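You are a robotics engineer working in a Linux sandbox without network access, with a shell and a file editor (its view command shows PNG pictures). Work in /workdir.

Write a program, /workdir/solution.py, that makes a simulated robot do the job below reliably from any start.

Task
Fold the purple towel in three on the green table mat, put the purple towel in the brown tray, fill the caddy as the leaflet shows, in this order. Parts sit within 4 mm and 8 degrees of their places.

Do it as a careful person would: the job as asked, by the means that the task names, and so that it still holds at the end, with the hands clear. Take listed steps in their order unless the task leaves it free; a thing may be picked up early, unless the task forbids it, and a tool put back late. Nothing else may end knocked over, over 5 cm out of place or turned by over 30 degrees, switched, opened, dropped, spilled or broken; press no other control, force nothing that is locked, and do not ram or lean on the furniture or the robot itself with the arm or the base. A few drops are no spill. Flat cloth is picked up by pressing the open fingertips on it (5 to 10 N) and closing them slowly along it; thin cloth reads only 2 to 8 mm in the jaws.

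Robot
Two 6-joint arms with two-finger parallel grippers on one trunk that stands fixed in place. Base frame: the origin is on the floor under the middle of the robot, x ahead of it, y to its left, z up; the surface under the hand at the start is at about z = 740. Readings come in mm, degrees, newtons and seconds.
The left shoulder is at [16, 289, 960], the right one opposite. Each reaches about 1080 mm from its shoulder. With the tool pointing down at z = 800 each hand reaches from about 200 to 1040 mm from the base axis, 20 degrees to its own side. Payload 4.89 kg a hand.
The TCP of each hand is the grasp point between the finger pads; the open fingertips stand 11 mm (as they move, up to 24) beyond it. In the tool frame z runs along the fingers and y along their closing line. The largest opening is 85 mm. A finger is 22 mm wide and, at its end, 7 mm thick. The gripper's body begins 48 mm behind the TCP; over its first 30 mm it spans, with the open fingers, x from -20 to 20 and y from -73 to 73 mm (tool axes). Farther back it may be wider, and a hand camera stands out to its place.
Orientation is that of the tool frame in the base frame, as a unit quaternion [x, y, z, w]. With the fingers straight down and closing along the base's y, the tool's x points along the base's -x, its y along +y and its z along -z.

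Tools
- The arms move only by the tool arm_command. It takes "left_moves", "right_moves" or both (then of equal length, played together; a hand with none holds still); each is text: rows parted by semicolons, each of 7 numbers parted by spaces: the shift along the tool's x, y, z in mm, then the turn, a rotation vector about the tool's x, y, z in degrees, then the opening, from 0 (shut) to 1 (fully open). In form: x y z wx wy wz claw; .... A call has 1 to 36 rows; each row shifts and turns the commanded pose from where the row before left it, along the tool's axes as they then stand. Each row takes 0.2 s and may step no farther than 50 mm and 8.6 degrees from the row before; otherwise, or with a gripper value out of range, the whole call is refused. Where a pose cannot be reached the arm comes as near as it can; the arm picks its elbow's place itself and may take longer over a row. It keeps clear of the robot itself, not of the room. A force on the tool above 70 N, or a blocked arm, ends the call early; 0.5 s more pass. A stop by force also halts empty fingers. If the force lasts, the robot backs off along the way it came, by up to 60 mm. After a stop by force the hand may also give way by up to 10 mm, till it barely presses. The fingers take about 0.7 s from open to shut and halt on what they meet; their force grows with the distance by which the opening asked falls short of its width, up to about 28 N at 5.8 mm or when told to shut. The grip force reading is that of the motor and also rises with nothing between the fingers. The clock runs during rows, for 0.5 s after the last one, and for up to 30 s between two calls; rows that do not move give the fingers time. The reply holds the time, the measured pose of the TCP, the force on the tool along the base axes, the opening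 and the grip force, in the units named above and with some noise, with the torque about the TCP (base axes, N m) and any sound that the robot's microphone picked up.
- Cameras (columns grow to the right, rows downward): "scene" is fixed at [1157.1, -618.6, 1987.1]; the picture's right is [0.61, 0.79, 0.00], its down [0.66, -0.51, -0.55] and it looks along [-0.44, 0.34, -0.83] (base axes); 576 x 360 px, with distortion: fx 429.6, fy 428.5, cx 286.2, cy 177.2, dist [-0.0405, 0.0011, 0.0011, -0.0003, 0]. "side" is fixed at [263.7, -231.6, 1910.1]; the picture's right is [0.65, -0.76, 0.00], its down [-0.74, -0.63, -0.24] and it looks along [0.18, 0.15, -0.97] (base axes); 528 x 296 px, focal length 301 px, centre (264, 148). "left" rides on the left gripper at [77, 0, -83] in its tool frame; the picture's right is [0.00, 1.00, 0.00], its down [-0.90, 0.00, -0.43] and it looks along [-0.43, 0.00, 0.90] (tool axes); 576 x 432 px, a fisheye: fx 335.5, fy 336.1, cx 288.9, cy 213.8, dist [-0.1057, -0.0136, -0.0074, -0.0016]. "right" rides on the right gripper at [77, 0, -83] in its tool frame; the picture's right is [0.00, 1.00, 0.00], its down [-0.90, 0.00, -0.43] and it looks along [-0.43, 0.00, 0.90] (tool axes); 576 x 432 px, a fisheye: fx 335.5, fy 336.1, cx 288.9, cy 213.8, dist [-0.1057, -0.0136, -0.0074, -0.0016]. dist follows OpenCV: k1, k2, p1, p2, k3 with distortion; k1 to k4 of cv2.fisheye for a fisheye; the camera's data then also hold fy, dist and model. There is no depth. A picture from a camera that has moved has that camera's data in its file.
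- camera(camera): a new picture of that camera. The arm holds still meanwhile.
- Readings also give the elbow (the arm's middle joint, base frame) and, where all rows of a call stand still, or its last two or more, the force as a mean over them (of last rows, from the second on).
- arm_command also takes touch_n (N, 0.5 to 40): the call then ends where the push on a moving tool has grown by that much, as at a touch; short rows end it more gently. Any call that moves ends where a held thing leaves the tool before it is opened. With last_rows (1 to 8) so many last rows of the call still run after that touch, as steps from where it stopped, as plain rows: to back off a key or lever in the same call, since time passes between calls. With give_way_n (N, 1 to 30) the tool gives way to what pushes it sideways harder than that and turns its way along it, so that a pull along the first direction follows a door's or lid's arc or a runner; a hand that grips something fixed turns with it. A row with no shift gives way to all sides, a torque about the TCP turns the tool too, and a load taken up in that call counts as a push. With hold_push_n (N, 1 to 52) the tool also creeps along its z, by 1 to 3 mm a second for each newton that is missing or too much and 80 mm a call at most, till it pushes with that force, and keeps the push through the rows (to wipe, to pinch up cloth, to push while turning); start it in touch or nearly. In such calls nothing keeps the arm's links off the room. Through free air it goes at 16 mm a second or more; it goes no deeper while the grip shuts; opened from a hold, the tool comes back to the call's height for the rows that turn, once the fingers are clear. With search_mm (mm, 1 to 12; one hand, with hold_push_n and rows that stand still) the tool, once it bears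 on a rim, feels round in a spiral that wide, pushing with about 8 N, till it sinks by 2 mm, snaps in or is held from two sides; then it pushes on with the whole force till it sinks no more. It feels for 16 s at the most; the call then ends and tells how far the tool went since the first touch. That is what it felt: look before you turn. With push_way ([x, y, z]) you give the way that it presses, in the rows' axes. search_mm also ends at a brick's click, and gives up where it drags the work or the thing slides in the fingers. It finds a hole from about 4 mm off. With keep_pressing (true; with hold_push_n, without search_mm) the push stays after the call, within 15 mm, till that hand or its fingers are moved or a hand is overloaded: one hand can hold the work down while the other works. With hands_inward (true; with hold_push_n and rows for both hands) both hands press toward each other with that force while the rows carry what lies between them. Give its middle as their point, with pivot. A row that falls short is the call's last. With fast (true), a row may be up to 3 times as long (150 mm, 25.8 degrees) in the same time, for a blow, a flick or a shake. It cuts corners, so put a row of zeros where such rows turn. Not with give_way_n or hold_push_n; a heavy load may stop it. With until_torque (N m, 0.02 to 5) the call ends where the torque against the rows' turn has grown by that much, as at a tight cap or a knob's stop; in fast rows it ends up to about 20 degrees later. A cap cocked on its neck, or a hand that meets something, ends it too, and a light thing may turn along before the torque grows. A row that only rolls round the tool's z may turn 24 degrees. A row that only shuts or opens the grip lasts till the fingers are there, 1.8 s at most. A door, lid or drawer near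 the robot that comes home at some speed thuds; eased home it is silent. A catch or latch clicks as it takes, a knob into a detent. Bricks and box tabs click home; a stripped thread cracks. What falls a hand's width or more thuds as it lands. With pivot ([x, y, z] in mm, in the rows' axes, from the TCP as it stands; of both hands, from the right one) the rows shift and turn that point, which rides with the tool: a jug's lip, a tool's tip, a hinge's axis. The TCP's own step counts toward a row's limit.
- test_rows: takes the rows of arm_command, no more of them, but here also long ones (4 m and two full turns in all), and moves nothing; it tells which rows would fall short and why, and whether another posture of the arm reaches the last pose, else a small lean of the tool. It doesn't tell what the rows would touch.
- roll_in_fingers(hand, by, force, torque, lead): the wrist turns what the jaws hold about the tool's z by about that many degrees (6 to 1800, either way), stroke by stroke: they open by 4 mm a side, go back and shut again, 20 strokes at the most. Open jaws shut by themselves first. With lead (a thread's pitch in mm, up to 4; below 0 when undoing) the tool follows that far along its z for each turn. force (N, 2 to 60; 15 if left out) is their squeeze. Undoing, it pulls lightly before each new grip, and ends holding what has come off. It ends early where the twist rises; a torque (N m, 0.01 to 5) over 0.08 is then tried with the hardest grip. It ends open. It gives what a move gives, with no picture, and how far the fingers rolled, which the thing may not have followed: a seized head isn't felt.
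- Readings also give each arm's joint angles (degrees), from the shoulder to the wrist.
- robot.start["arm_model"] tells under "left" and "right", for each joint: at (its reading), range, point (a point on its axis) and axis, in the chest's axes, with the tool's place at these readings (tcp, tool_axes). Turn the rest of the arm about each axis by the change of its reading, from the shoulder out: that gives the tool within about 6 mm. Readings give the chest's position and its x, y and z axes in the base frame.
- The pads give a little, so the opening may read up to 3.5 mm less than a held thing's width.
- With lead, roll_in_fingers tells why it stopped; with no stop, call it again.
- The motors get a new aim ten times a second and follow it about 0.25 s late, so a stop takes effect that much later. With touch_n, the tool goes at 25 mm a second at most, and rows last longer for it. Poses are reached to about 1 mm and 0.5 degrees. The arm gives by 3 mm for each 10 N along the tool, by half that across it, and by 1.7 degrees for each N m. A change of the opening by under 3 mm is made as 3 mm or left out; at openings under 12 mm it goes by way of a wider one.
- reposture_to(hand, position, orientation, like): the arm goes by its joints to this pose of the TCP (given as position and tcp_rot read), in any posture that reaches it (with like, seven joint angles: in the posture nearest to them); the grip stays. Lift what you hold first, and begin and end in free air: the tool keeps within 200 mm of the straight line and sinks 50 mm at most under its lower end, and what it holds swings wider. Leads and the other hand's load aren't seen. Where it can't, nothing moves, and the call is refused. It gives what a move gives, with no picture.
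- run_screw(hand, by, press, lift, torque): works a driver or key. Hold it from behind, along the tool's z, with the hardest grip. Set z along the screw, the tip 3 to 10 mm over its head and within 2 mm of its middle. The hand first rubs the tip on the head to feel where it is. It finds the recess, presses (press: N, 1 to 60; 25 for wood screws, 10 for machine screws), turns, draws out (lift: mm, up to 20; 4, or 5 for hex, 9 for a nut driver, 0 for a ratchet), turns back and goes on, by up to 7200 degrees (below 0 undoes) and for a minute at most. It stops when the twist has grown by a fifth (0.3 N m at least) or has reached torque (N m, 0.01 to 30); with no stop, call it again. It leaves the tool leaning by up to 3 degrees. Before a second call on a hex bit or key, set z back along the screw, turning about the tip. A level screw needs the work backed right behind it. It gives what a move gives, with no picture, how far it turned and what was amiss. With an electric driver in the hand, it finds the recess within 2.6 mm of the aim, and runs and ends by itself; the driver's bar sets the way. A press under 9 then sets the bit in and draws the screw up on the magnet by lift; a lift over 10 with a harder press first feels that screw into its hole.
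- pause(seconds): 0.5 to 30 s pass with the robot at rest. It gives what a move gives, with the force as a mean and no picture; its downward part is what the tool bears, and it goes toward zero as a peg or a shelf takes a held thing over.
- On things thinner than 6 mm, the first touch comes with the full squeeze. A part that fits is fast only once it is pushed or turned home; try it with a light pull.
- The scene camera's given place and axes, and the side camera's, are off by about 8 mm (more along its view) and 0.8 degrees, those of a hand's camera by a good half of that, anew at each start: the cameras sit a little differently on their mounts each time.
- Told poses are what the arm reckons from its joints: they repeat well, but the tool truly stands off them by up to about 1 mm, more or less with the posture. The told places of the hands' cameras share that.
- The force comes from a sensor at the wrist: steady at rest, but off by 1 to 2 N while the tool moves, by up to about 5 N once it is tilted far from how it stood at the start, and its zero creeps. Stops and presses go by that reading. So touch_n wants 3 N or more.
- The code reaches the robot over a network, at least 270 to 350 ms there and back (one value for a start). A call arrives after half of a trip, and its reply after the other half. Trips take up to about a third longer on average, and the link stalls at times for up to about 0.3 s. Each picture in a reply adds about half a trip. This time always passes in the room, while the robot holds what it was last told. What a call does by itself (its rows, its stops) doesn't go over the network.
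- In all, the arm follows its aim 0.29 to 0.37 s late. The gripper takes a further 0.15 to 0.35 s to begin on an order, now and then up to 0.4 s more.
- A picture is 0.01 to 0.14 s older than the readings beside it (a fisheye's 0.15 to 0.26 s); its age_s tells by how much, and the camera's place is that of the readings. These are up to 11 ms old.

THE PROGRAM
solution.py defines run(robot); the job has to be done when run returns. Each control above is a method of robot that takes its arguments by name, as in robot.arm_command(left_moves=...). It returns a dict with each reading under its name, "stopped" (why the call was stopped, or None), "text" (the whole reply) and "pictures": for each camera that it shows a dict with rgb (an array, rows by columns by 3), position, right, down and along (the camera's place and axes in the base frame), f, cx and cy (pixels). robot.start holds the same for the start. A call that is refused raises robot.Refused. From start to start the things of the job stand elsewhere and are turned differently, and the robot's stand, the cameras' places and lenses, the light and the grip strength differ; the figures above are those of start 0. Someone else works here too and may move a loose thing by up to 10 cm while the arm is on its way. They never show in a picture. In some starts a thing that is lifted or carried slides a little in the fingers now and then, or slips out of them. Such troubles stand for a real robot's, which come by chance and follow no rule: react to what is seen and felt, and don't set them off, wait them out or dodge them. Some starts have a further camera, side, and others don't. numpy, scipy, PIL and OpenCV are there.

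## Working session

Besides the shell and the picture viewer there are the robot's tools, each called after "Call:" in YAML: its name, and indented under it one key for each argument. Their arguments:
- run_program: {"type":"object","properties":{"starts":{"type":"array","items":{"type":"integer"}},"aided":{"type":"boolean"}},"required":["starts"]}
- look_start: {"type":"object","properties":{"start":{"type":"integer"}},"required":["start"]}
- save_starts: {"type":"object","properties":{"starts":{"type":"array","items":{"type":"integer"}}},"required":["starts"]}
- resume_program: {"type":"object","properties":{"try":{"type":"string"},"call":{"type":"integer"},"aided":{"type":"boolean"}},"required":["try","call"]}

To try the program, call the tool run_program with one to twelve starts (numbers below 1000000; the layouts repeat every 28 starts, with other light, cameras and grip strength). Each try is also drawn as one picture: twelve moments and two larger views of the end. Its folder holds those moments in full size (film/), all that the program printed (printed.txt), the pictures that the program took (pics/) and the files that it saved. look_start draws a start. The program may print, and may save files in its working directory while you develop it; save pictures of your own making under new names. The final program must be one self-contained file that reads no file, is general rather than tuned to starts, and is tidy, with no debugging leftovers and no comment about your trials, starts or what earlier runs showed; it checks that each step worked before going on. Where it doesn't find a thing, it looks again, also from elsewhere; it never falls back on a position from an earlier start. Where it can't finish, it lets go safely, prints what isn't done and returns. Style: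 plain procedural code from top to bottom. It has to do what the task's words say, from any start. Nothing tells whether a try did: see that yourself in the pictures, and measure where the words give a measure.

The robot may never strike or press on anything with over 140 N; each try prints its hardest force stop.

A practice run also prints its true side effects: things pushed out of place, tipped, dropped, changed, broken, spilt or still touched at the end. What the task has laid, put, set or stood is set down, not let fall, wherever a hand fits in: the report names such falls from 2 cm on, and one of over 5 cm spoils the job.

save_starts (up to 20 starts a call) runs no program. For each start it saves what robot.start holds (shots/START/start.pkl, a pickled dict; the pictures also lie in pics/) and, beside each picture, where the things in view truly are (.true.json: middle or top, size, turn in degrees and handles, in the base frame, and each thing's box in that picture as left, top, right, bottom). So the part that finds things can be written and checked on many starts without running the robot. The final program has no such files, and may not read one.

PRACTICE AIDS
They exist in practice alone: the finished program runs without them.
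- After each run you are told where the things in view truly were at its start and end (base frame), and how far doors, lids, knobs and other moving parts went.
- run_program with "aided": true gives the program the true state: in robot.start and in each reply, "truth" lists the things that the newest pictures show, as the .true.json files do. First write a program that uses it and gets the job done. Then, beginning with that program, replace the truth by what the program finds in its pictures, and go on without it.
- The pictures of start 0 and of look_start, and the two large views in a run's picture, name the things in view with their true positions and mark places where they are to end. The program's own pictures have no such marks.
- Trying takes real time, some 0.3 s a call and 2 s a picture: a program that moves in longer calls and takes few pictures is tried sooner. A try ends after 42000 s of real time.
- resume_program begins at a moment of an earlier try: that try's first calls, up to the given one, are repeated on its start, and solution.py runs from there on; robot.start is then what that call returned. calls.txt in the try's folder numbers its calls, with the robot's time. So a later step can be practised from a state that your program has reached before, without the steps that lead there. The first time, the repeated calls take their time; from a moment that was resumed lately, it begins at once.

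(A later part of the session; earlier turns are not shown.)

```bash
cd /workdir && wc -l src/*.py && cat src/p0_head.py src/p1_motion.py
```

```text
   48 src/dev.py
   86 src/p0_head.py
  233 src/p1_motion.py
   82 src/p2_camera.py
   71 src/p3_fit.py
  158 src/p4_models.py
   85 src/p5_look.py
  370 src/p6_parts.py
  344 src/p7_towel.py
   32 src/p8_run.py
 1509 total
"""Fold the towel in three, lay it in the tray, then fill the soap caddy.

Lengths are in mm and angles in degrees. A pose is a pair (position, rotation matrix) in the base frame.
"""
import itertools

import cv2
import numpy as np
from scipy.optimize import least_squares
from scipy.spatial import ConvexHull, cKDTree
from scipy.spatial.transform import Rotation

HANDS = ("left", "right")
UP = np.array([0.0, 0.0, 1.0])
TABLE = 740.0
TABLE_END = 600.0  # to the right of the mat's middle; a shelf stands beyond it
CLEAR = TABLE + 135.0  # at this TCP height the empty fingers pass over every part

PARTS = ("drainer", "soap", "green", "blue", "orange")
TITLES = {colour: colour + " bottle" for colour in PARTS[2:]}

state = {}


def require(condition, trouble):
    if not condition:
        raise RuntimeError(trouble)


# ---------------------------------------------------------------- geometry

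def unit(v):
    return v / np.linalg.norm(v, axis=-1, keepdims=True).clip(1e-9)


def turn(vector):
    return Rotation.from_rotvec(vector, degrees=True).as_matrix()


def turn_vector(R):
    return Rotation.from_matrix(R).as_rotvec(degrees=True)


def heading(v):
    return np.degrees(np.arctan2(v[1], v[0]))


def angle_between(a, b):
    return np.degrees(np.arccos(np.clip(a @ b, -1, 1)))


def swing(a, b):
    """The shortest turn that takes direction a to direction b, as a rotation vector."""
    return unit(np.cross(a, b)) * angle_between(a, b)


def at_height(p, z):
    return np.array([p[0], p[1], z])


def down(yaw=0.0, tilt=0.0):
    """Fingers down; a positive tilt swings them away from the camera's side."""
    return turn(yaw * UP) @ turn([0, -tilt, 0]) @ np.diag([-1.0, 1.0, -1.0])


def grid(xs, ys, zs):
    return np.array(list(itertools.product(xs, ys, zs)), float)


def circle(radius, z=0.0, count=36):
    a = np.arange(count) * 2 * np.pi / count
    return np.c_[radius * np.cos(a), radius * np.sin(a), np.full(count, z)]


def placed(pose, points):
    return pose[0] + points @ pose[1].T


def compose(outer, inner):
    return placed(outer, inner[0]), outer[1] @ inner[1]


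def inverse(pose):
    return -pose[0] @ pose[1], pose[1].T


# ---------------------------------------------------------------- the arms' shape and reach

UPPER_ARM, FOREARM, WRIST_ASIDE, WRIST, TOOL = 425.0, 392.0, 134.0, 100.0, 242.0
LINK_RADII = np.array([60, 60, 50, 55, 40, 40, 40, 40, 22, 20, 14.0])


def other(hand):
    return HANDS[hand == "left"]


def tip_reach(opening):
    """How far the fingertips stand beyond the TCP."""
    return np.sqrt(57.15 ** 2 - (opening / 2 - 5.5) ** 2) - 33.15


def gripper_boxes(opening):
    """Boxes (low corner, high corner) round the fingers, knuckles, body and camera, in the tool frame."""
    tip, w = tip_reach(opening), opening / 2
    finger = [((-11, w, tip - 16), (11, w + 8, tip)), ((-11, w, tip - 42), (11, w + 14, tip - 16)),
              ((-19, w, tip - 80), (19, w + 31, tip - 42))]
    mirrored = [((a[0], -b[1], a[2]), (b[0], -a[1], b[2])) for a, b in finger]
    body = [((-20, -45, -80), (20, 45, -48)), ((-20, -70, -115), (20, 70, -66)),
            ((-40, -42, -200), (40, 42, -78)), ((40, -20, -125), (100, 20, -76))]
    return np.array(finger + mirrored + body)


def arm_links(hand, p, R):
    """End points of the arm's links at a tool pose, from the base out; None where it is out of reach."""
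    base, side = state["base"][hand], 1 if hand == "right" else -1
    x, y, z = R.T
    joint = p - TOOL * z
    away = np.hypot(*(joint - base)[:2])
    if away < 190:
        return None
    bearing = np.radians(heading(joint - base)) - side * np.arcsin(WRIST_ASIDE / away)
    out = np.array([np.cos(bearing), np.sin(bearing), 0])
    aside = side * np.array([-out[1], out[0], 0])
    axis = side * unit(np.cross(z, aside))
    wrist = joint - WRIST * axis - WRIST_ASIDE * aside
    span = np.linalg.norm(wrist - base)
    if not 125 < span < UPPER_ARM + FOREARM - 10 or abs(z @ aside) > 0.93 or angle_between(axis, -x) > 166:
        return None
    rise = np.arctan2((wrist - base)[2], (wrist - base) @ out)
    rise += np.arccos((UPPER_ARM ** 2 + span ** 2 - FOREARM ** 2) / (2 * UPPER_ARM * span))
    elbow = base + UPPER_ARM * (out * np.cos(rise) + UP * np.sin(rise))
    return np.array([(base - 200 * UP, base + 20 * UP), (base + 38 * aside, base + 145 * aside),
                     (base + 138 * aside, elbow + 138 * aside), (elbow + 27 * aside, elbow + 147 * aside),
                     (elbow + 7 * aside, wrist + 7 * aside), (wrist - 13 * aside, wrist + 127 * aside),
                     (joint - 110 * axis, joint + 10 * axis), (joint - 20 * z, p - 110 * z),
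                     (p - 63 * z - 50 * y, p - 63 * z + 50 * y), (p - 110 * z + 40 * x, p - 88 * z + 80 * x),
                     (p - 45 * y, p + 45 * y)])


def link_gaps(first, second):
    """The gap between every link of one arm and every link of another."""
    along = np.linspace(0, 1, 15)[:, None, None]
    offset = (first[:, 0] + along * (first[:, 1] - first[:, 0]))[:, :, None] - second[:, 0]
    way = second[:, 1] - second[:, 0]
    share = ((offset * way).sum(-1) / (way * way).sum(-1)).clip(0, 1)
    return np.linalg.norm(offset - share[..., None] * way, axis=-1).min(0) - LINK_RADII[:, None] - LINK_RADII


def arm_room(poses):
    """Spare room of the arms at these poses, to themselves, each other and the furniture; below 0 is too tight."""
    arms = [arm_links(hand, *pose[:2]) for hand, pose in poses.items()]
    if any(links is None for links in arms):
        return -1000.0
    room = [link_gaps(*arms).min() - 28] if len(arms) == 2 else []
    for links in arms:
        gaps = link_gaps(links, links)
        room += [gaps[5:, :2].min() - 38, gaps[6:, 2].min() - 38, gaps[8:, 4].min() - 30,
                 links[5:7, :, 2].min() - TABLE - 135, links[6:, :, 0].min() - 175,
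                 (links[2:, :, 1].min(1) - LINK_RADII[2:]).min() - state["table end"]]
    return min(room)


def within_reach(hand, p, R):
    """The pose with the tool's top leant toward the arm's base, as far as it takes to get there."""
    axis = unit(np.cross(UP, state["base"][hand] - p))
    leant = ((p, turn(angle * axis) @ R) for angle in range(0, 45, 3))
    return next((pose for pose in leant if arm_links(hand, *pose) is not None), (p, R))


# ---------------------------------------------------------------- moving

def measured(hand):
    reply = state["reply"]
    return np.array(reply[hand + "_position"], float), Rotation.from_quat(reply[hand + "_tcp_rot"]).as_matrix()


def width(hand):
    return state["reply"][hand + "_width"]


def aim(hand):
    return state["aim"][hand]


def to(p=None, R=None, opening=None, rows=1):
    """A waypoint; what is left out stays as it is."""
    return p, R, opening, rows


def settle(hands=HANDS):
    """Let the arms come to rest and take up the commanded poses from the readings."""
    state["reply"] = state["robot"].pause(seconds=0.5)
    for hand in hands:
        p, R = measured(hand)
        push = -R[:, 2] @ np.array(state["reply"][hand + "_wrist_force"])
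        state["aim"][hand] = (p + 0.3 * push * R[:, 2] * (push > 2), R, aim(hand)[2])


def interpolate(ways, step):
    """Cut the hands' waypoints into rows that are played together."""
    paths = {hand: [aim(hand)] for hand in ways}
    for leg in zip(*ways.values()):
        count, changes = 1, {}
        for hand, (p, R, opening, rows) in zip(ways, leg):
            p0, R0, opening0 = paths[hand][-1]
            changes[hand] = (np.zeros(3) if p is None else p - p0,
                             np.zeros(3) if R is None else turn_vector(R0.T @ R),
                             0 if opening is None else opening - opening0)
            sizes = np.linalg.norm(changes[hand][0]) / step, np.linalg.norm(changes[hand][1]) / 8.4
            count = max(count, rows, int(np.ceil(max(sizes))))
        for hand, (shift, twist, spread) in changes.items():
            p0, R0, opening0 = paths[hand][-1]
            paths[hand] += [(p0 + s * shift, R0 @ turn(s * twist), opening0 + s * spread)
                            for s in np.arange(1, count + 1) / count]
    return paths


def row_text(path):
    rows = [(*R0.T @ (p - p0), *turn_vector(R0.T @ R), np.clip(opening / 85, 0, 1))
            for (p0, R0, _), (p, R, opening) in zip(path, path[1:])]
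    return ";".join(" ".join(f"{value:.4f}" for value in row) for row in rows)


def move(ways, step=48.0, **options):
    """Take the hands through their waypoints. Returns why they stopped early, or None."""
    paths = interpolate(ways, step)
    for first in range(0, len(next(iter(paths.values()))) - 1, 36):
        pieces = {hand: path[first:first + 37] for hand, path in paths.items()}
        reply = state["robot"].arm_command(**{h + "_moves": row_text(piece) for h, piece in pieces.items()}, **options)
        state["reply"] = reply
        state["aim"].update({hand: piece[-1] for hand, piece in pieces.items()})
        why = reply["stopped"] or ("out of reach" if "out of reach" in reply["text"] else None)
        log_move(pieces, options, why)  #DEV
        astray = any(np.linalg.norm(measured(hand)[0] - aim(hand)[0]) > 7 for hand in ways)
        if why or astray or "hold_push_n" in options:
            settle(ways)
        if why:
            return why
    return None


def route(hand, goal, floor, bulge):
    """Poses from the hand's place to a goal: up, round the arm's base the way the wrist allows, and down."""
    base, ends = state["base"][hand], []
    for p, R in (aim(hand)[:2], goal[:2]):
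        lean, bearing = swing(-UP, R[:, 2]), heading(p - base)
        wrist = heading(p - TOOL * R[:, 2] - base) + (15 if hand == "left" else -15)
        yaw = (heading(turn(-lean) @ -R[:, 0]) - wrist + 180) % 360 - 180 + wrist
        ends.append(np.r_[np.hypot(*(p - base)[:2]), bearing, max(p[2], floor), yaw, lean])
    poses = []
    for s in np.linspace(0, 1, 25):
        away, bearing, z, yaw, *lean = ends[0] + s * (ends[1] - ends[0])
        hump = np.sin(np.pi * s)
        p = base + turn(bearing * UP)[:, 0] * (away + bulge * hump)
        poses.append((at_height(p, z), turn(np.array(lean) * (1 - hump * min(1, abs(bulge) / 120))) @ down(yaw)))
    return poses


def thin_out(routes):
    """As few waypoints along the routes as keep each step within one row."""
    count = 1
    for poses in routes.values():
        pairs = list(zip(poses, poses[1:]))
        far = max(np.linalg.norm(b[0] - a[0]) for a, b in pairs) / 47
        wide = max(np.linalg.norm(turn_vector(a[1].T @ b[1])) for a, b in pairs) / 8.2
        count = max(count, int(np.ceil(max(far, wide) * len(pairs))))
    ways = {hand: [] for hand in routes}
    for hand, poses in routes.items():
        for place in np.arange(count + 1) / count * (len(poses) - 1):
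            i = min(int(place), len(poses) - 2)
            (p0, R0), (p1, R1), s = poses[i], poses[i + 1], place - i
            ways[hand].append((p0 + s * (p1 - p0), R0 @ turn(s * turn_vector(R0.T @ R1))))
    return ways


def plan_travel(goals, floor):
    """The most direct routes on which the arms have room all the way, or None."""
    choices = [[route(hand, goal, floor, bulge) for bulge in (0, 50, -50, 110, -110, -180)]
               for hand, goal in goals.items()]
    for routes in itertools.product(*choices):
        steps = [{**state["aim"], **dict(zip(goals, poses))} for poses in zip(*routes)]
        first, last = min(0, arm_room(steps[0])), max(-15, min(0, arm_room(steps[-1])))
        if all(arm_room(poses) >= min(last, first * (i < 12)) - 3 for i, poses in enumerate(steps)):
            return dict(zip(goals, routes))
    return None


def travel(goals, floor=CLEAR):
    """Bring hands through free air to their goals (pose and opening). Returns why not, or None."""
    planned = plan_travel(goals, floor)
    if planned is None:
        log("NO WAY", {h: (g[0], g[1][:, 2], aim(h)[0]) for h, g in goals.items()})  #DEV
        return "no clear way"
    rises = any(aim(hand)[0][2] < floor - 1 for hand in goals)
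    ways = {hand: [to(*poses[0])] * rises + [to(p, R, goals[hand][2]) for p, R in poses[1:]]
            + [to(*goals[hand][:3])] for hand, poses in thin_out(planned).items()}
    return move(ways)


def rest_pose(hand):
    """A pose beside the work, out of the other arm's way."""
    base = state["base"][hand]
    return np.array([base[0] + 380, max(base[1] * 1.1, state["table end"] + 205), TABLE + 260]), down(), 85.0


def rest_both():
    """Bring both hands to their rest poses, together or in turn. True if they got there."""
    goals = {hand: rest_pose(hand) for hand in HANDS}
    if travel(goals):
        for hand in HANDS + HANDS[:1]:
            travel({hand: goals[hand]})
    return all(np.linalg.norm(aim(hand)[0] - goals[hand][0]) < 20 for hand in HANDS)


def make_way(hand):
    """Send the other hand aside, so that this one has the table to itself."""
    goal = rest_pose(other(hand))
    if np.linalg.norm(aim(other(hand))[0] - goal[0]) > 20 and travel({other(hand): goal}):
        require(rest_both(), "the arms are in each other's way")
```

```bash
cd /workdir && sed -n 1,330p src/p7_towel.py
```

```text
# ---------------------------------------------------------------- seeing the towel
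# The towel is a mask over a grid on the table. Its frame has x away from the robot and y along it to the left.

CELL = 2.0
PLANE = np.dstack(np.meshgrid(np.arange(100, 950, CELL), np.arange(-900, 500, CELL), [TABLE], indexing="ij"))


def square(size):
    return np.ones((int(size / CELL) + 1,) * 2, np.uint8)


def purple_patch(views, height):
    """The largest purple patch at a height over the table, and the points of its rim that are out of sight."""
    purple = np.fmax.reduce([sample(view, "purple", PLANE + height * UP) for view in views])
    mask = cv2.morphologyEx((purple > 0.5).astype(np.uint8), cv2.MORPH_CLOSE, square(8))
    _, labels, stats, _ = cv2.connectedComponentsWithStats(cv2.morphologyEx(mask, cv2.MORPH_OPEN, square(8)))
    patch = (labels == 1 + np.r_[stats[1:, cv2.CC_STAT_AREA], 0].argmax()).astype(np.uint8)
    return patch, PLANE[(cv2.dilate(patch, square(8)) > patch) & np.isnan(purple)]


def cloth():
    return PLANE[state["towel"] > 0]


def towel_frame():
    """The pose of the smallest rectangle round the towel, and its size along that pose's x and y."""
    centre, _, yaw = cv2.minAreaRect(cloth()[:, :2].astype(np.float32))
    frame = at_height(centre, TABLE), turn(((yaw + 45) % 90 - 45) * UP)
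    return frame, np.ptp(placed(inverse(frame), cloth()), axis=0)[:2] + CELL


def see_towel(height=7, target=None):
    """Look down on the towel till all of it has been seen. Returns its frame and size."""
    make_way("right")
    target = towel_frame()[0][0] if target is None else target
    elsewhere, views = iter(grid([430, 680], [-150, -520, 200], [TABLE])), []
    for _ in range(7):
        views += look("right", target, 470, 0, -12)
        patch, unseen = purple_patch(views, height) if views else (np.zeros(1), [])
        if patch.sum() * CELL ** 2 < 15000:
            target = next(elsewhere, target)
        elif len(unseen) > 20:
            target = (unseen.mean(0) + PLANE[patch > 0].mean(0)) / 2
        else:
            state["towel"] = patch
            log_towel()  #DEV
            return towel_frame()
    require(False, "the towel was not found")


def towel_unmoved(hand, height):
    """Whether the cloth round a hand lies as it was last seen."""
    purple = sample(picture(hand), "purple", PLANE + height * UP)
    inside, near = cv2.erode(state["towel"], square(28)) > 0, cv2.dilate(state["towel"], square(28)) > 0
    changed = ((purple < 0.3) & inside) | ((purple > 0.7) & ~near)
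    area = (np.linalg.norm((PLANE[changed] - aim(hand)[0])[:, :2], axis=1) < 115).sum() * CELL ** 2
    log("   changed area", area)  #DEV
    return area < 1300


def corner_holds(frame, side):
    """Where the left and right hand pinch the near and far corner of one end (1 left, -1 right), as rows x, y."""
    x, y, _ = placed(inverse(frame), cloth()).T
    holds = []
    for outward in (-1, 1):
        corner = (outward * x + side * y).argmax()
        across = outward * (np.max(outward * x[abs(y - y[corner] + 20 * side) < 10]) - 22)
        holds.append((across, side * (np.max(side * y[abs(x - across) < 4]) - 20)))
    return np.array(holds).T


# ---------------------------------------------------------------- folding

PINCH_OPENING, PINCH_HEIGHT = 34.0, 29.0


def pair(frame, xs, ys, z, lean=0.0):
    """Poses of both hands over the towel; a positive lean tips their tops to the right."""
    return {hand: compose(frame, (np.array([x, y, z]), turn([lean, 0, 0]) @ down()))
            for hand, x, y in zip(HANDS, xs, np.broadcast_to(ys, 2))}


def together(*pairs, opening=None, rows=1):
    return {hand: [to(*within_reach(hand, *poses[hand]), opening, rows) for poses in pairs] for hand in HANDS}


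def both(*waypoints):
    return dict.fromkeys(HANDS, waypoints)


def touch_cloth(frame, xs, ys):
    """Bring both hands' fingertips down to the cloth. True if it still lies there as it was seen."""
    above = {hand: (*pose, PINCH_OPENING) for hand, pose in pair(frame, xs, ys, CLEAR - TABLE).items()}
    if travel(above):
        require(rest_both() and not travel(above), "the hands do not get to the towel")
    if move(together(pair(frame, xs, ys, PINCH_HEIGHT + 25), pair(frame, xs, ys, PINCH_HEIGHT + 22)), 20):
        return False
    move(together(pair(frame, xs, ys, PINCH_HEIGHT + 1)), 5, touch_n=4)
    return towel_unmoved("right", 5)


def raise_hands(opening=None):
    move({hand: [to(p + 3 * UP, opening=opening, rows=3), to(rows=2), to(*within_reach(hand, at_height(p, CLEAR), R))]
          for hand, (p, R, _) in state["aim"].items()}, 30)
    state["held"] = dict.fromkeys(HANDS)


def has_room(frame, xs, ys, left_out=()):
    """Whether both hands can come down on the towel here."""
    low, high = pair(frame, xs, ys, PINCH_HEIGHT), pair(frame, xs, ys, CLEAR - TABLE)
    return (min(arm_room(low), arm_room(high)) > 0
            and all(hand_gap(pose, PINCH_OPENING, bodies("board", *left_out)) > 6 for pose in low.values()))


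def way_in(frame, xs, ys, side, left_out=()):
    """How far in from an end of the towel the hands first have room."""
    way = next((s for s in range(0, 250, 5) if has_room(frame, xs, ys - side * s, left_out)), None)
    require(way is not None, "the hands have no room over the towel")
    return way


def slide_towel(side, distance):
    """Press on the towel as near to one end as the hands can go, and slide it toward that end."""
    for _ in range(3):
        frame = towel_frame()[0]
        xs, ys = corner_holds(frame, side)
        ys = ys + side * (distance - 25)
        ys = ys - side * way_in(frame, xs, ys, side)
        log("SLIDE", side, distance, ys)  #DEV
        pressed = touch_cloth(frame, xs, ys - side * distance)
        if pressed:
            move({hand: [to(rows=6), to(aim(hand)[0] + side * distance * frame[1][:, 1])] for hand in HANDS}, 6,
                 hold_push_n=5)
        raise_hands()
        see_towel()
        if pressed:
            return


def pinch_end(side):
    """Pinch up both corners of one end of the towel. Returns its frame and the holds."""
    for attempt in range(6):
        frame = towel_frame()[0]
        xs, ys = corner_holds(frame, side)
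        lacking = way_in(frame, xs, ys, side)
        log("PINCH", side, xs, ys, lacking)  #DEV
        if lacking:
            slide_towel(-side, lacking + 12)
            continue
        if touch_cloth(frame, xs, ys):
            stopped = move(both(to(rows=5), to(opening=0, rows=8), to(rows=2)), hold_push_n=7 + attempt / 2)
            if not stopped and all(2.2 < width(hand) < 16 for hand in HANDS):
                state["held"] = dict.fromkeys(HANDS, "towel")
                return frame, xs, ys
        raise_hands(PINCH_OPENING)
        see_towel()
    require(False, "the towel's corners could not be pinched up")


def lay_back(frame, xs, ys):
    """Bring a held end down to where it was taken up, spread the pinches and let go."""
    move(together(pair(frame, xs, ys, PINCH_HEIGHT + 25), pair(frame, xs, ys, PINCH_HEIGHT + 4)), 25)
    move(together(pair(frame, xs, ys, PINCH_HEIGHT + 1), opening=45, rows=8), 25)
    raise_hands()


def lay_over(frame, xs, ys, lean):
    """Let go of an end that has been brought over, and stroke its hem flat with the open fingers."""
    onward, z = -np.sign(lean), PINCH_HEIGHT + 17
    move(both(to(opening=25, rows=3), to(rows=2)))
    move(together(pair(frame, xs, ys + 10 * onward, z - 2, 0.75 * lean), pair(frame, xs, ys + 60 * onward, z), rows=3), 30)
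    raise_hands()


def carry_over(side, third):
    """Fold one end over the middle third in an arc. True if both corners stayed in the fingers all the way."""
    frame, xs, ys = pinch_end(side)
    landing = ys - 2 * third + 100 if side > 0 else corner_holds(frame, 1)[1] - 8
    lean = side * next((a for a in (30, 25, 20, 15) if arm_room(pair(frame, xs, landing - 20 * side, 40, side * a)) > 0), 10)
    radius = (landing - ys) / 2
    arc = [pair(frame, xs, ys + radius * (1 - np.cos(np.pi * s)),
                PINCH_HEIGHT + 10 * s + 0.7 * abs(radius.mean()) * np.sin(np.pi * s), lean * s) for s in np.arange(1, 16) / 15]
    log("ARC", side, lean, radius)  #DEV
    swing_over(together(*arc), 30)
    come = np.argmin([np.linalg.norm(poses["right"][0] - aim("right")[0]) for poses in arc])
    if come >= len(arc) - 2:
        move(together(arc[-1]), 30)
        lay_over(frame, xs, landing, lean)
        return True
    move(together(*arc[come::-1]), 25)
    lay_back(frame, xs, ys)
    return False


def hang_out(side, length):
    """Lift the towel by one end till a spoilt fold at the other end falls open, and lay it down again."""
    frame, xs, ys = pinch_end(side)
    tops = (pair(frame, xs, ys - side * (z - 60), z, lean)
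            for z in np.arange(0.85 * length + 70, 100, -15) for lean in (0, 20, 40))
    top = next((poses for poses in tops if arm_room(poses) > 5), pair(frame, xs, ys, 100))
    log("HANG", side, top["right"][0], top["right"][1][:, 2])  #DEV
    move(together(pair(frame, xs, ys - side * 20, 80), top, top, rows=4), 25)
    lay_back(frame, xs, ys)


def lies_square(length):
    """Whether the towel was last seen as a full rectangle of about this length."""
    size = towel_frame()[1]
    log("SQUARE?", length, size, len(cloth()) * CELL ** 2 / size.prod())  #DEV
    return abs(size[1] - length) < 28 and size.prod() - len(cloth()) * CELL ** 2 < 14 * size.sum()


def fold_third(side, thirds, third):
    """Fold in one end of the towel, which is so many thirds long by now."""
    length = towel_frame()[1][1]
    for attempt in range(7):
        if attempt and not lies_square(length - 8) and not lies_square(thirds * third - 12):
            hang_out(-side, thirds * third)
            see_towel()
            continue
        brought_over = carry_over(side, third)
        see_towel()
        if brought_over and (lies_square(length - third) or lies_square((thirds - 1) * third)):
            return
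    require(False, "the towel would not lie folded")


def uncover_left_end():
    """Take the parts off the towel, and slide its left end out from the caddy and off whatever it hides."""
    frame, (depth, length) = towel_frame()
    xs, end = np.array([-1, 1]) * (depth / 2 - 22), length / 2 - 20
    slide = way_in(frame, xs, end, 1, PARTS)
    slide = 100 if any(name not in state["things"] for name in PARTS) else slide + 12 * (slide > 0)
    spread = placed(frame, grid(np.arange(-depth / 2, depth / 2, 5), np.arange(-length / 2, length / 2, 5), [5]))
    hands = [gripper_points(pose, PINCH_OPENING) for pose in pair(frame, xs, end - slide, PINCH_HEIGHT).values()]
    clear(np.vstack([spread, *hands]))
    if slide:
        see_towel()
        slide_towel(-1, slide)
    for name in PARTS:
        if name not in state["things"]:
            search(name, placed(frame, np.array([0, end, 0])))
    clear(np.vstack([spread, *hands]))


def fold_towel():
    views = [make_view(picture, name if name in HANDS else None) for name, picture in state["reply"]["pictures"].items()]
    glimpsed = PLANE[purple_patch(views, 5)[0] > 0]
    centre = glimpsed.mean(0) if len(glimpsed) else PLANE.mean((0, 1))
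    state["table end"] = centre[1] - TABLE_END
    frame, (depth, length) = see_towel(5, centre)
    state["table end"] = frame[0][1] - TABLE_END
    find_tray(placed(frame, np.array([0, -length / 2 - 150, 0])))
    survey(placed(frame, np.array([-20, length / 2 + 115, 0])))
    uncover_left_end()
    see_towel()
    fold_third(1, 3, length / 3)
    rucked = 2 * length / 3 - towel_frame()[1][1]
    if rucked > 22:
        slide_towel(1, rucked + 12)
    fold_third(-1, 2, length / 3)


# ---------------------------------------------------------------- the towel into the tray

def find_tray(centre):
    make_way("right")
    views = look("right", centre, 480, 0, -12)
    if not (views and note("tray", detect(views, "tray", centre, (150, 170)))):
        search("tray", centre)
    p, R = state["things"]["tray"]
    return at_height(p, TABLE), turn(((heading(R[:, 0]) + 90) % 180 - 90) * UP)


def along(frame, end, steps):
    """Poses of the right hand from steps (x, height, tilt) on a frame's x axis, mirrored for the near end (-1).

    The tool tilts less, or leans to the left, where the arm needs it.
    """
    changes = sorted(itertools.product(range(-60, 31, 3), range(0, 31, 3)), key=lambda c: abs(c[0]) + 2 * c[1])
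    poses = []
    for x, z, tilt in steps:
        options = (compose(frame, (np.array([end * x, 0, z]), turn([-lean, 0, 0]) @ down(0, end * (tilt + change))))
                   for change, lean in changes)
        poses.append(next((pose for pose in options if arm_room({"right": pose}) > 3), None))
    return poses


def through(poses):
    require(all(poses), "the arm has no room to move the folded towel")
    return {"right": [to(*pose) for pose in poses]}


LIFTING = ((95, 110, 25), (15, 240, 55), (15, 325, 60))
LAYING = ((-130, 325, 60), (-130, 275, 60), (-95, 235, 55), (42, 100, 20), (87, 73, 10))


def pinch_packet(end, force):
    """Take the folded towel by all its layers, at the middle of one end. Returns a frame behind that hold, or None."""
    frame = towel_frame()[0]
    x, y, _ = placed(inverse(frame), cloth()).T
    hold = np.percentile(end * x, 98) - 30
    frame = placed(frame, np.array([end * (hold - 117), np.median(y[abs(end * x - hold) < 10]), 0])), frame[1]
    above, near, touching = along(frame, end, [(117, z, 0) for z in (CLEAR - TABLE, 75, 24)])
    require(above and not travel({"right": (*above, 85.0)}), "the hand does not get to the folded towel")
    move(through([near]), 20)
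    move(through([touching]), 5, touch_n=5)
    if towel_unmoved("right", 15):
        move({"right": [to(rows=4), to(opening=0, rows=14), to(rows=2)]}, hold_push_n=force)
        if width("right") > 10:
            state["held"]["right"] = "towel"
            return frame
    return None


def let_packet_go():
    """Open the fingers along the cloth, which spreads what they had gathered, and raise them."""
    (p, R, _), gathered = aim("right"), max(width("right"), 11)
    spreading = [to(p + (tip_reach(gathered) - tip_reach(w)) * R[:, 2], opening=w) for w in np.linspace(gathered, 85, 12)]
    move({"right": spreading + [to(rows=2), to(at_height(p, max(CLEAR, p[2])))]}, 30)
    state["held"]["right"] = None


def towel_to_tray():
    for attempt in range(5):
        tray = find_tray(middle("tray"))
        end = 1 if np.hypot(*(tray[0] - state["base"]["right"])[:2]) > 535 else -1
        see_towel(15)
        frame = pinch_packet(end, 8 + attempt)
        laying = along(tray, end, LAYING)
```

```bash
cd /workdir && sed -n '331,$p' src/p7_towel.py; cat src/p8_run.py src/dev.py dev/build.py dev/x3.py dev/t_towel.py
```

```text
        log("CARRY", end, frame and frame[0], laying[0][1][:, 2])  #DEV
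        if frame:
            move(through(along(frame, end, LIFTING) + laying[:1] * 8), 30)
        if frame and width("right") > 5:
            picture("right"); log_towel(False); log("HANGS", placed(inverse(tray), np.array(TRUTH["purple towel"]["own_corners"])).astype(int).tolist() if TRUTH else "")  #DEV
            move(through(laying), 20)
            move(through(along(tray, end, [(117, 45, 0)])), 7)
            move({"right": [to(rows=3)]}, hold_push_n=7)
        let_packet_go()
        see_towel(20, at_height(aim("right")[0] - 100 * end * tray[1][:, 0], TABLE))
        log("IN TRAY", compose(inverse(tray), towel_frame()[0])[0], placed(inverse(tray), cloth()).min(0), placed(inverse(tray), cloth()).max(0))  #DEV
        if (abs(placed(inverse(tray), cloth())[:, :2]) < (190, 120)).all(1).mean() > 0.9:
            return
    require(False, "the towel does not lie in the tray")
# ---------------------------------------------------------------- the job

def begin(robot):
    start = robot.start
    start = dev_start(robot)  #DEV
    chest, axes = np.array(start["chest position"]), np.array(start["chest axes"])
    state.clear()
    state.update(robot=robot, reply=start, things={}, home=set(), failed={name: [] for name in PARTS})
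    state["base"] = {hand: chest + np.array(start["arm_model"][hand]["point"][0]) @ axes for hand in HANDS}
    state["aim"] = {hand: (*measured(hand), min(width(hand), 85.0)) for hand in HANDS}
    state["table end"] = -np.inf
    state["held"] = dict.fromkeys(HANDS)
    state["mount"] = {hand: np.zeros(6) for hand in HANDS}
    state["mount proof"] = dict.fromkeys(HANDS, 0.5)


def run(robot):
    begin(robot)
    steps = {"fold the towel": fold_towel, "put it in the tray": towel_to_tray, "fill the caddy": fill_caddy}
    try:
        for title in list(steps):
            steps[title]()
            del steps[title]
        print("Done: the towel lies folded in the tray and the caddy is filled.")
    except (RuntimeError, robot.Refused) as trouble:
        print(f"Stopped because {trouble}. Not done: {', '.join(steps)}.")
        log("STOPPED", trouble)  #DEV
        for hand in HANDS:
            if state["held"][hand]:
                let_go(hand)
    rest_both()
    final_report()  #DEV
def log(*a):
    with np.printoptions(precision=1, suppress=True, linewidth=250):
        with open('log.txt', 'a') as f: print(*[round(float(v), 2) if isinstance(v, (float, np.floating)) else v for v in a], file=f)
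def log_move(pieces, options, why):
    r = state['reply']
    extra = [l[:150] for l in r['text'].split('\n') if not l.startswith(('left_', 'right_', 'chest', 'time', 'left joints', 'right joints', 'stopped', 'stops so', 'hardest'))]
    log('   t=%.1f' % r['time_s'], *[x for h in pieces for x in (h[0], measured(h)[0], 'e', measured(h)[0] - aim(h)[0], 'F', np.array(r[h + '_wrist_force']), 'w', r[h + '_width'])], options or '', (why or '')[:90], extra or '')
def dev_start(robot):
    s = robot.start
    if 'left_position' not in s or 'arm_model' not in s:
        s = {**s, **robot.pause(seconds=0.5), 'pictures': s['pictures'], 'arm_model': {'left': {'point': [[60, 420, 0]]}, 'right': {'point': [[60, -420, 0]]}}}
    return s
TRUTH = {}
SHOTS = []
def log_view(reply, view=None, tag=''):
    import pickle
    for t in reply.get('truth', []): TRUTH[t['name']] = t
    SHOTS.append(1)
    pic = dict(next(iter(reply['pictures'].values())))
    pic['png'] = cv2.imencode('.png', pic.pop('rgb')[..., ::-1])[1]
    h = next(iter(reply['pictures']))
    pickle.dump(dict(pic=pic, cam=h, truth=dict(TRUTH), tag=tag, opening=width(h) if h in HANDS else 0, tool=measured(h) if h in HANDS else None, mount=state['mount'].get(h), things=dict(state['things'])), open('v%03d.pkl' % len(SHOTS), 'wb'))
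    log('   view', len(SHOTS), h, tag)
NAMES = dict(caddy='white soap caddy', drainer='slatted drainer', soap='pink soap', orange='small orange bottle', green='small green bottle', blue='small blue bottle', board='caddy board', tray='brown tray', box='green linen box')
MID = dict(caddy=11, drainer=8, soap=9.5, orange=36, green=36, blue=36, board=4, tray=14, box=35)
def log_found(name, pose, tag='found'):
    t = TRUTH.get(NAMES[name])
    if pose is None: return log('   NOT FOUND', name, t and t['centre'])
    c = placed(pose, MID[name] * UP); tilt = angle_between(pose[1][:, 2], UP)
    log('   ' + tag, name, c, 'tilt', tilt, 'yaw', heading(pose[1][:, 0]), *(['ERR', c - t['centre'], 'dtilt', tilt - t['tilt'], 'dyaw', 0 if name in RINGS else (heading(pose[1][:, 0]) - t['yaw'] + 45) % 90 - 45] if t else []))
def final_report():
    if NAMES['caddy'] in TRUTH:
        c = TRUTH[NAMES['caddy']]
        for n in PARTS:
            t = TRUTH[NAMES[n]]; log('FINAL', n, (np.array(t['centre']) - c['centre']) @ turn(c['yaw'] * UP), 'tilt', t['tilt'], c['tilt'], 'yaw', (t['yaw'] - c['yaw'] + 90) % 180 - 90)
def log_towel(seen=True):
    t = TRUTH.get('purple towel')
    if seen:
        f, size = towel_frame(); log('TOWEL seen', f[0][:2], 'yaw', heading(f[1][:, 0]), size, 'fill', len(cloth()) * 4 / size.prod())
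    if t: log('TOWEL true', np.array(t['own_corners']).astype(int).tolist(), 'hull', np.array(t['corners'])[:, :2].astype(int).tolist(), t['top_z'], t['lies_open'])
def swing_over(ways, step): return move(ways, step)
def truth_survey(centre):
    for t in state['robot'].start['truth']: TRUTH.setdefault(t['name'], t)
    for n, N in NAMES.items():
        if N in TRUTH and n != 'tray':
            t = TRUTH[N]; state['things'][n] = (np.array(t['centre']) - MID[n] * UP, turn((t['yaw'] + 90 * (n in ('board', 'box'))) * UP))
def dev_rng():
    return state.setdefault('rng', np.random.default_rng(int(state['robot'].start['pictures']['scene']['position'][0] * 1000) % 100000))
# build.py [final | extra dev file]
import sys,glob,re
final=sys.argv[1:]==['final']
fs=sorted(glob.glob('/workdir/src/p*.py'))
if not final: fs=fs[:1]+['/workdir/src/dev.py']+fs[1:]+['/workdir/dev/%s.py'%a for a in sys.argv[1:]]
t='\n\n\n'.join(open(f).read().strip('\n') for f in fs)+'\n'
if final: t=''.join(l for l in t.splitlines(True) if '#DEV' not in l)
compile(t,'s','exec'); open('/workdir/solution.py','w').write(t); print(len(t.splitlines()),'lines')
survey = truth_survey
def fill_caddy(): pass
COUNT = []
def swing_over(ways, step):
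    side = np.sign(ways['left'][0][0][1] - ways['left'][-1][0][1]); COUNT.append(side)
    if COUNT.count(side) > 2: return move(ways, step)
    k, hand = dev_rng().integers(2, 14), HANDS[dev_rng().integers(2)]
    log('FORCED SLIP', side, k, hand)
    if move({h: w[:k] for h, w in ways.items()}, step): log('REAL SLIP'); return 'slip'
    move({hand: [to(aim(hand)[0] + 15 * UP, opening=30, rows=2), to(rows=3), to(opening=0)]})
    return 'slip'
survey = truth_survey
def fill_caddy(): pass
```

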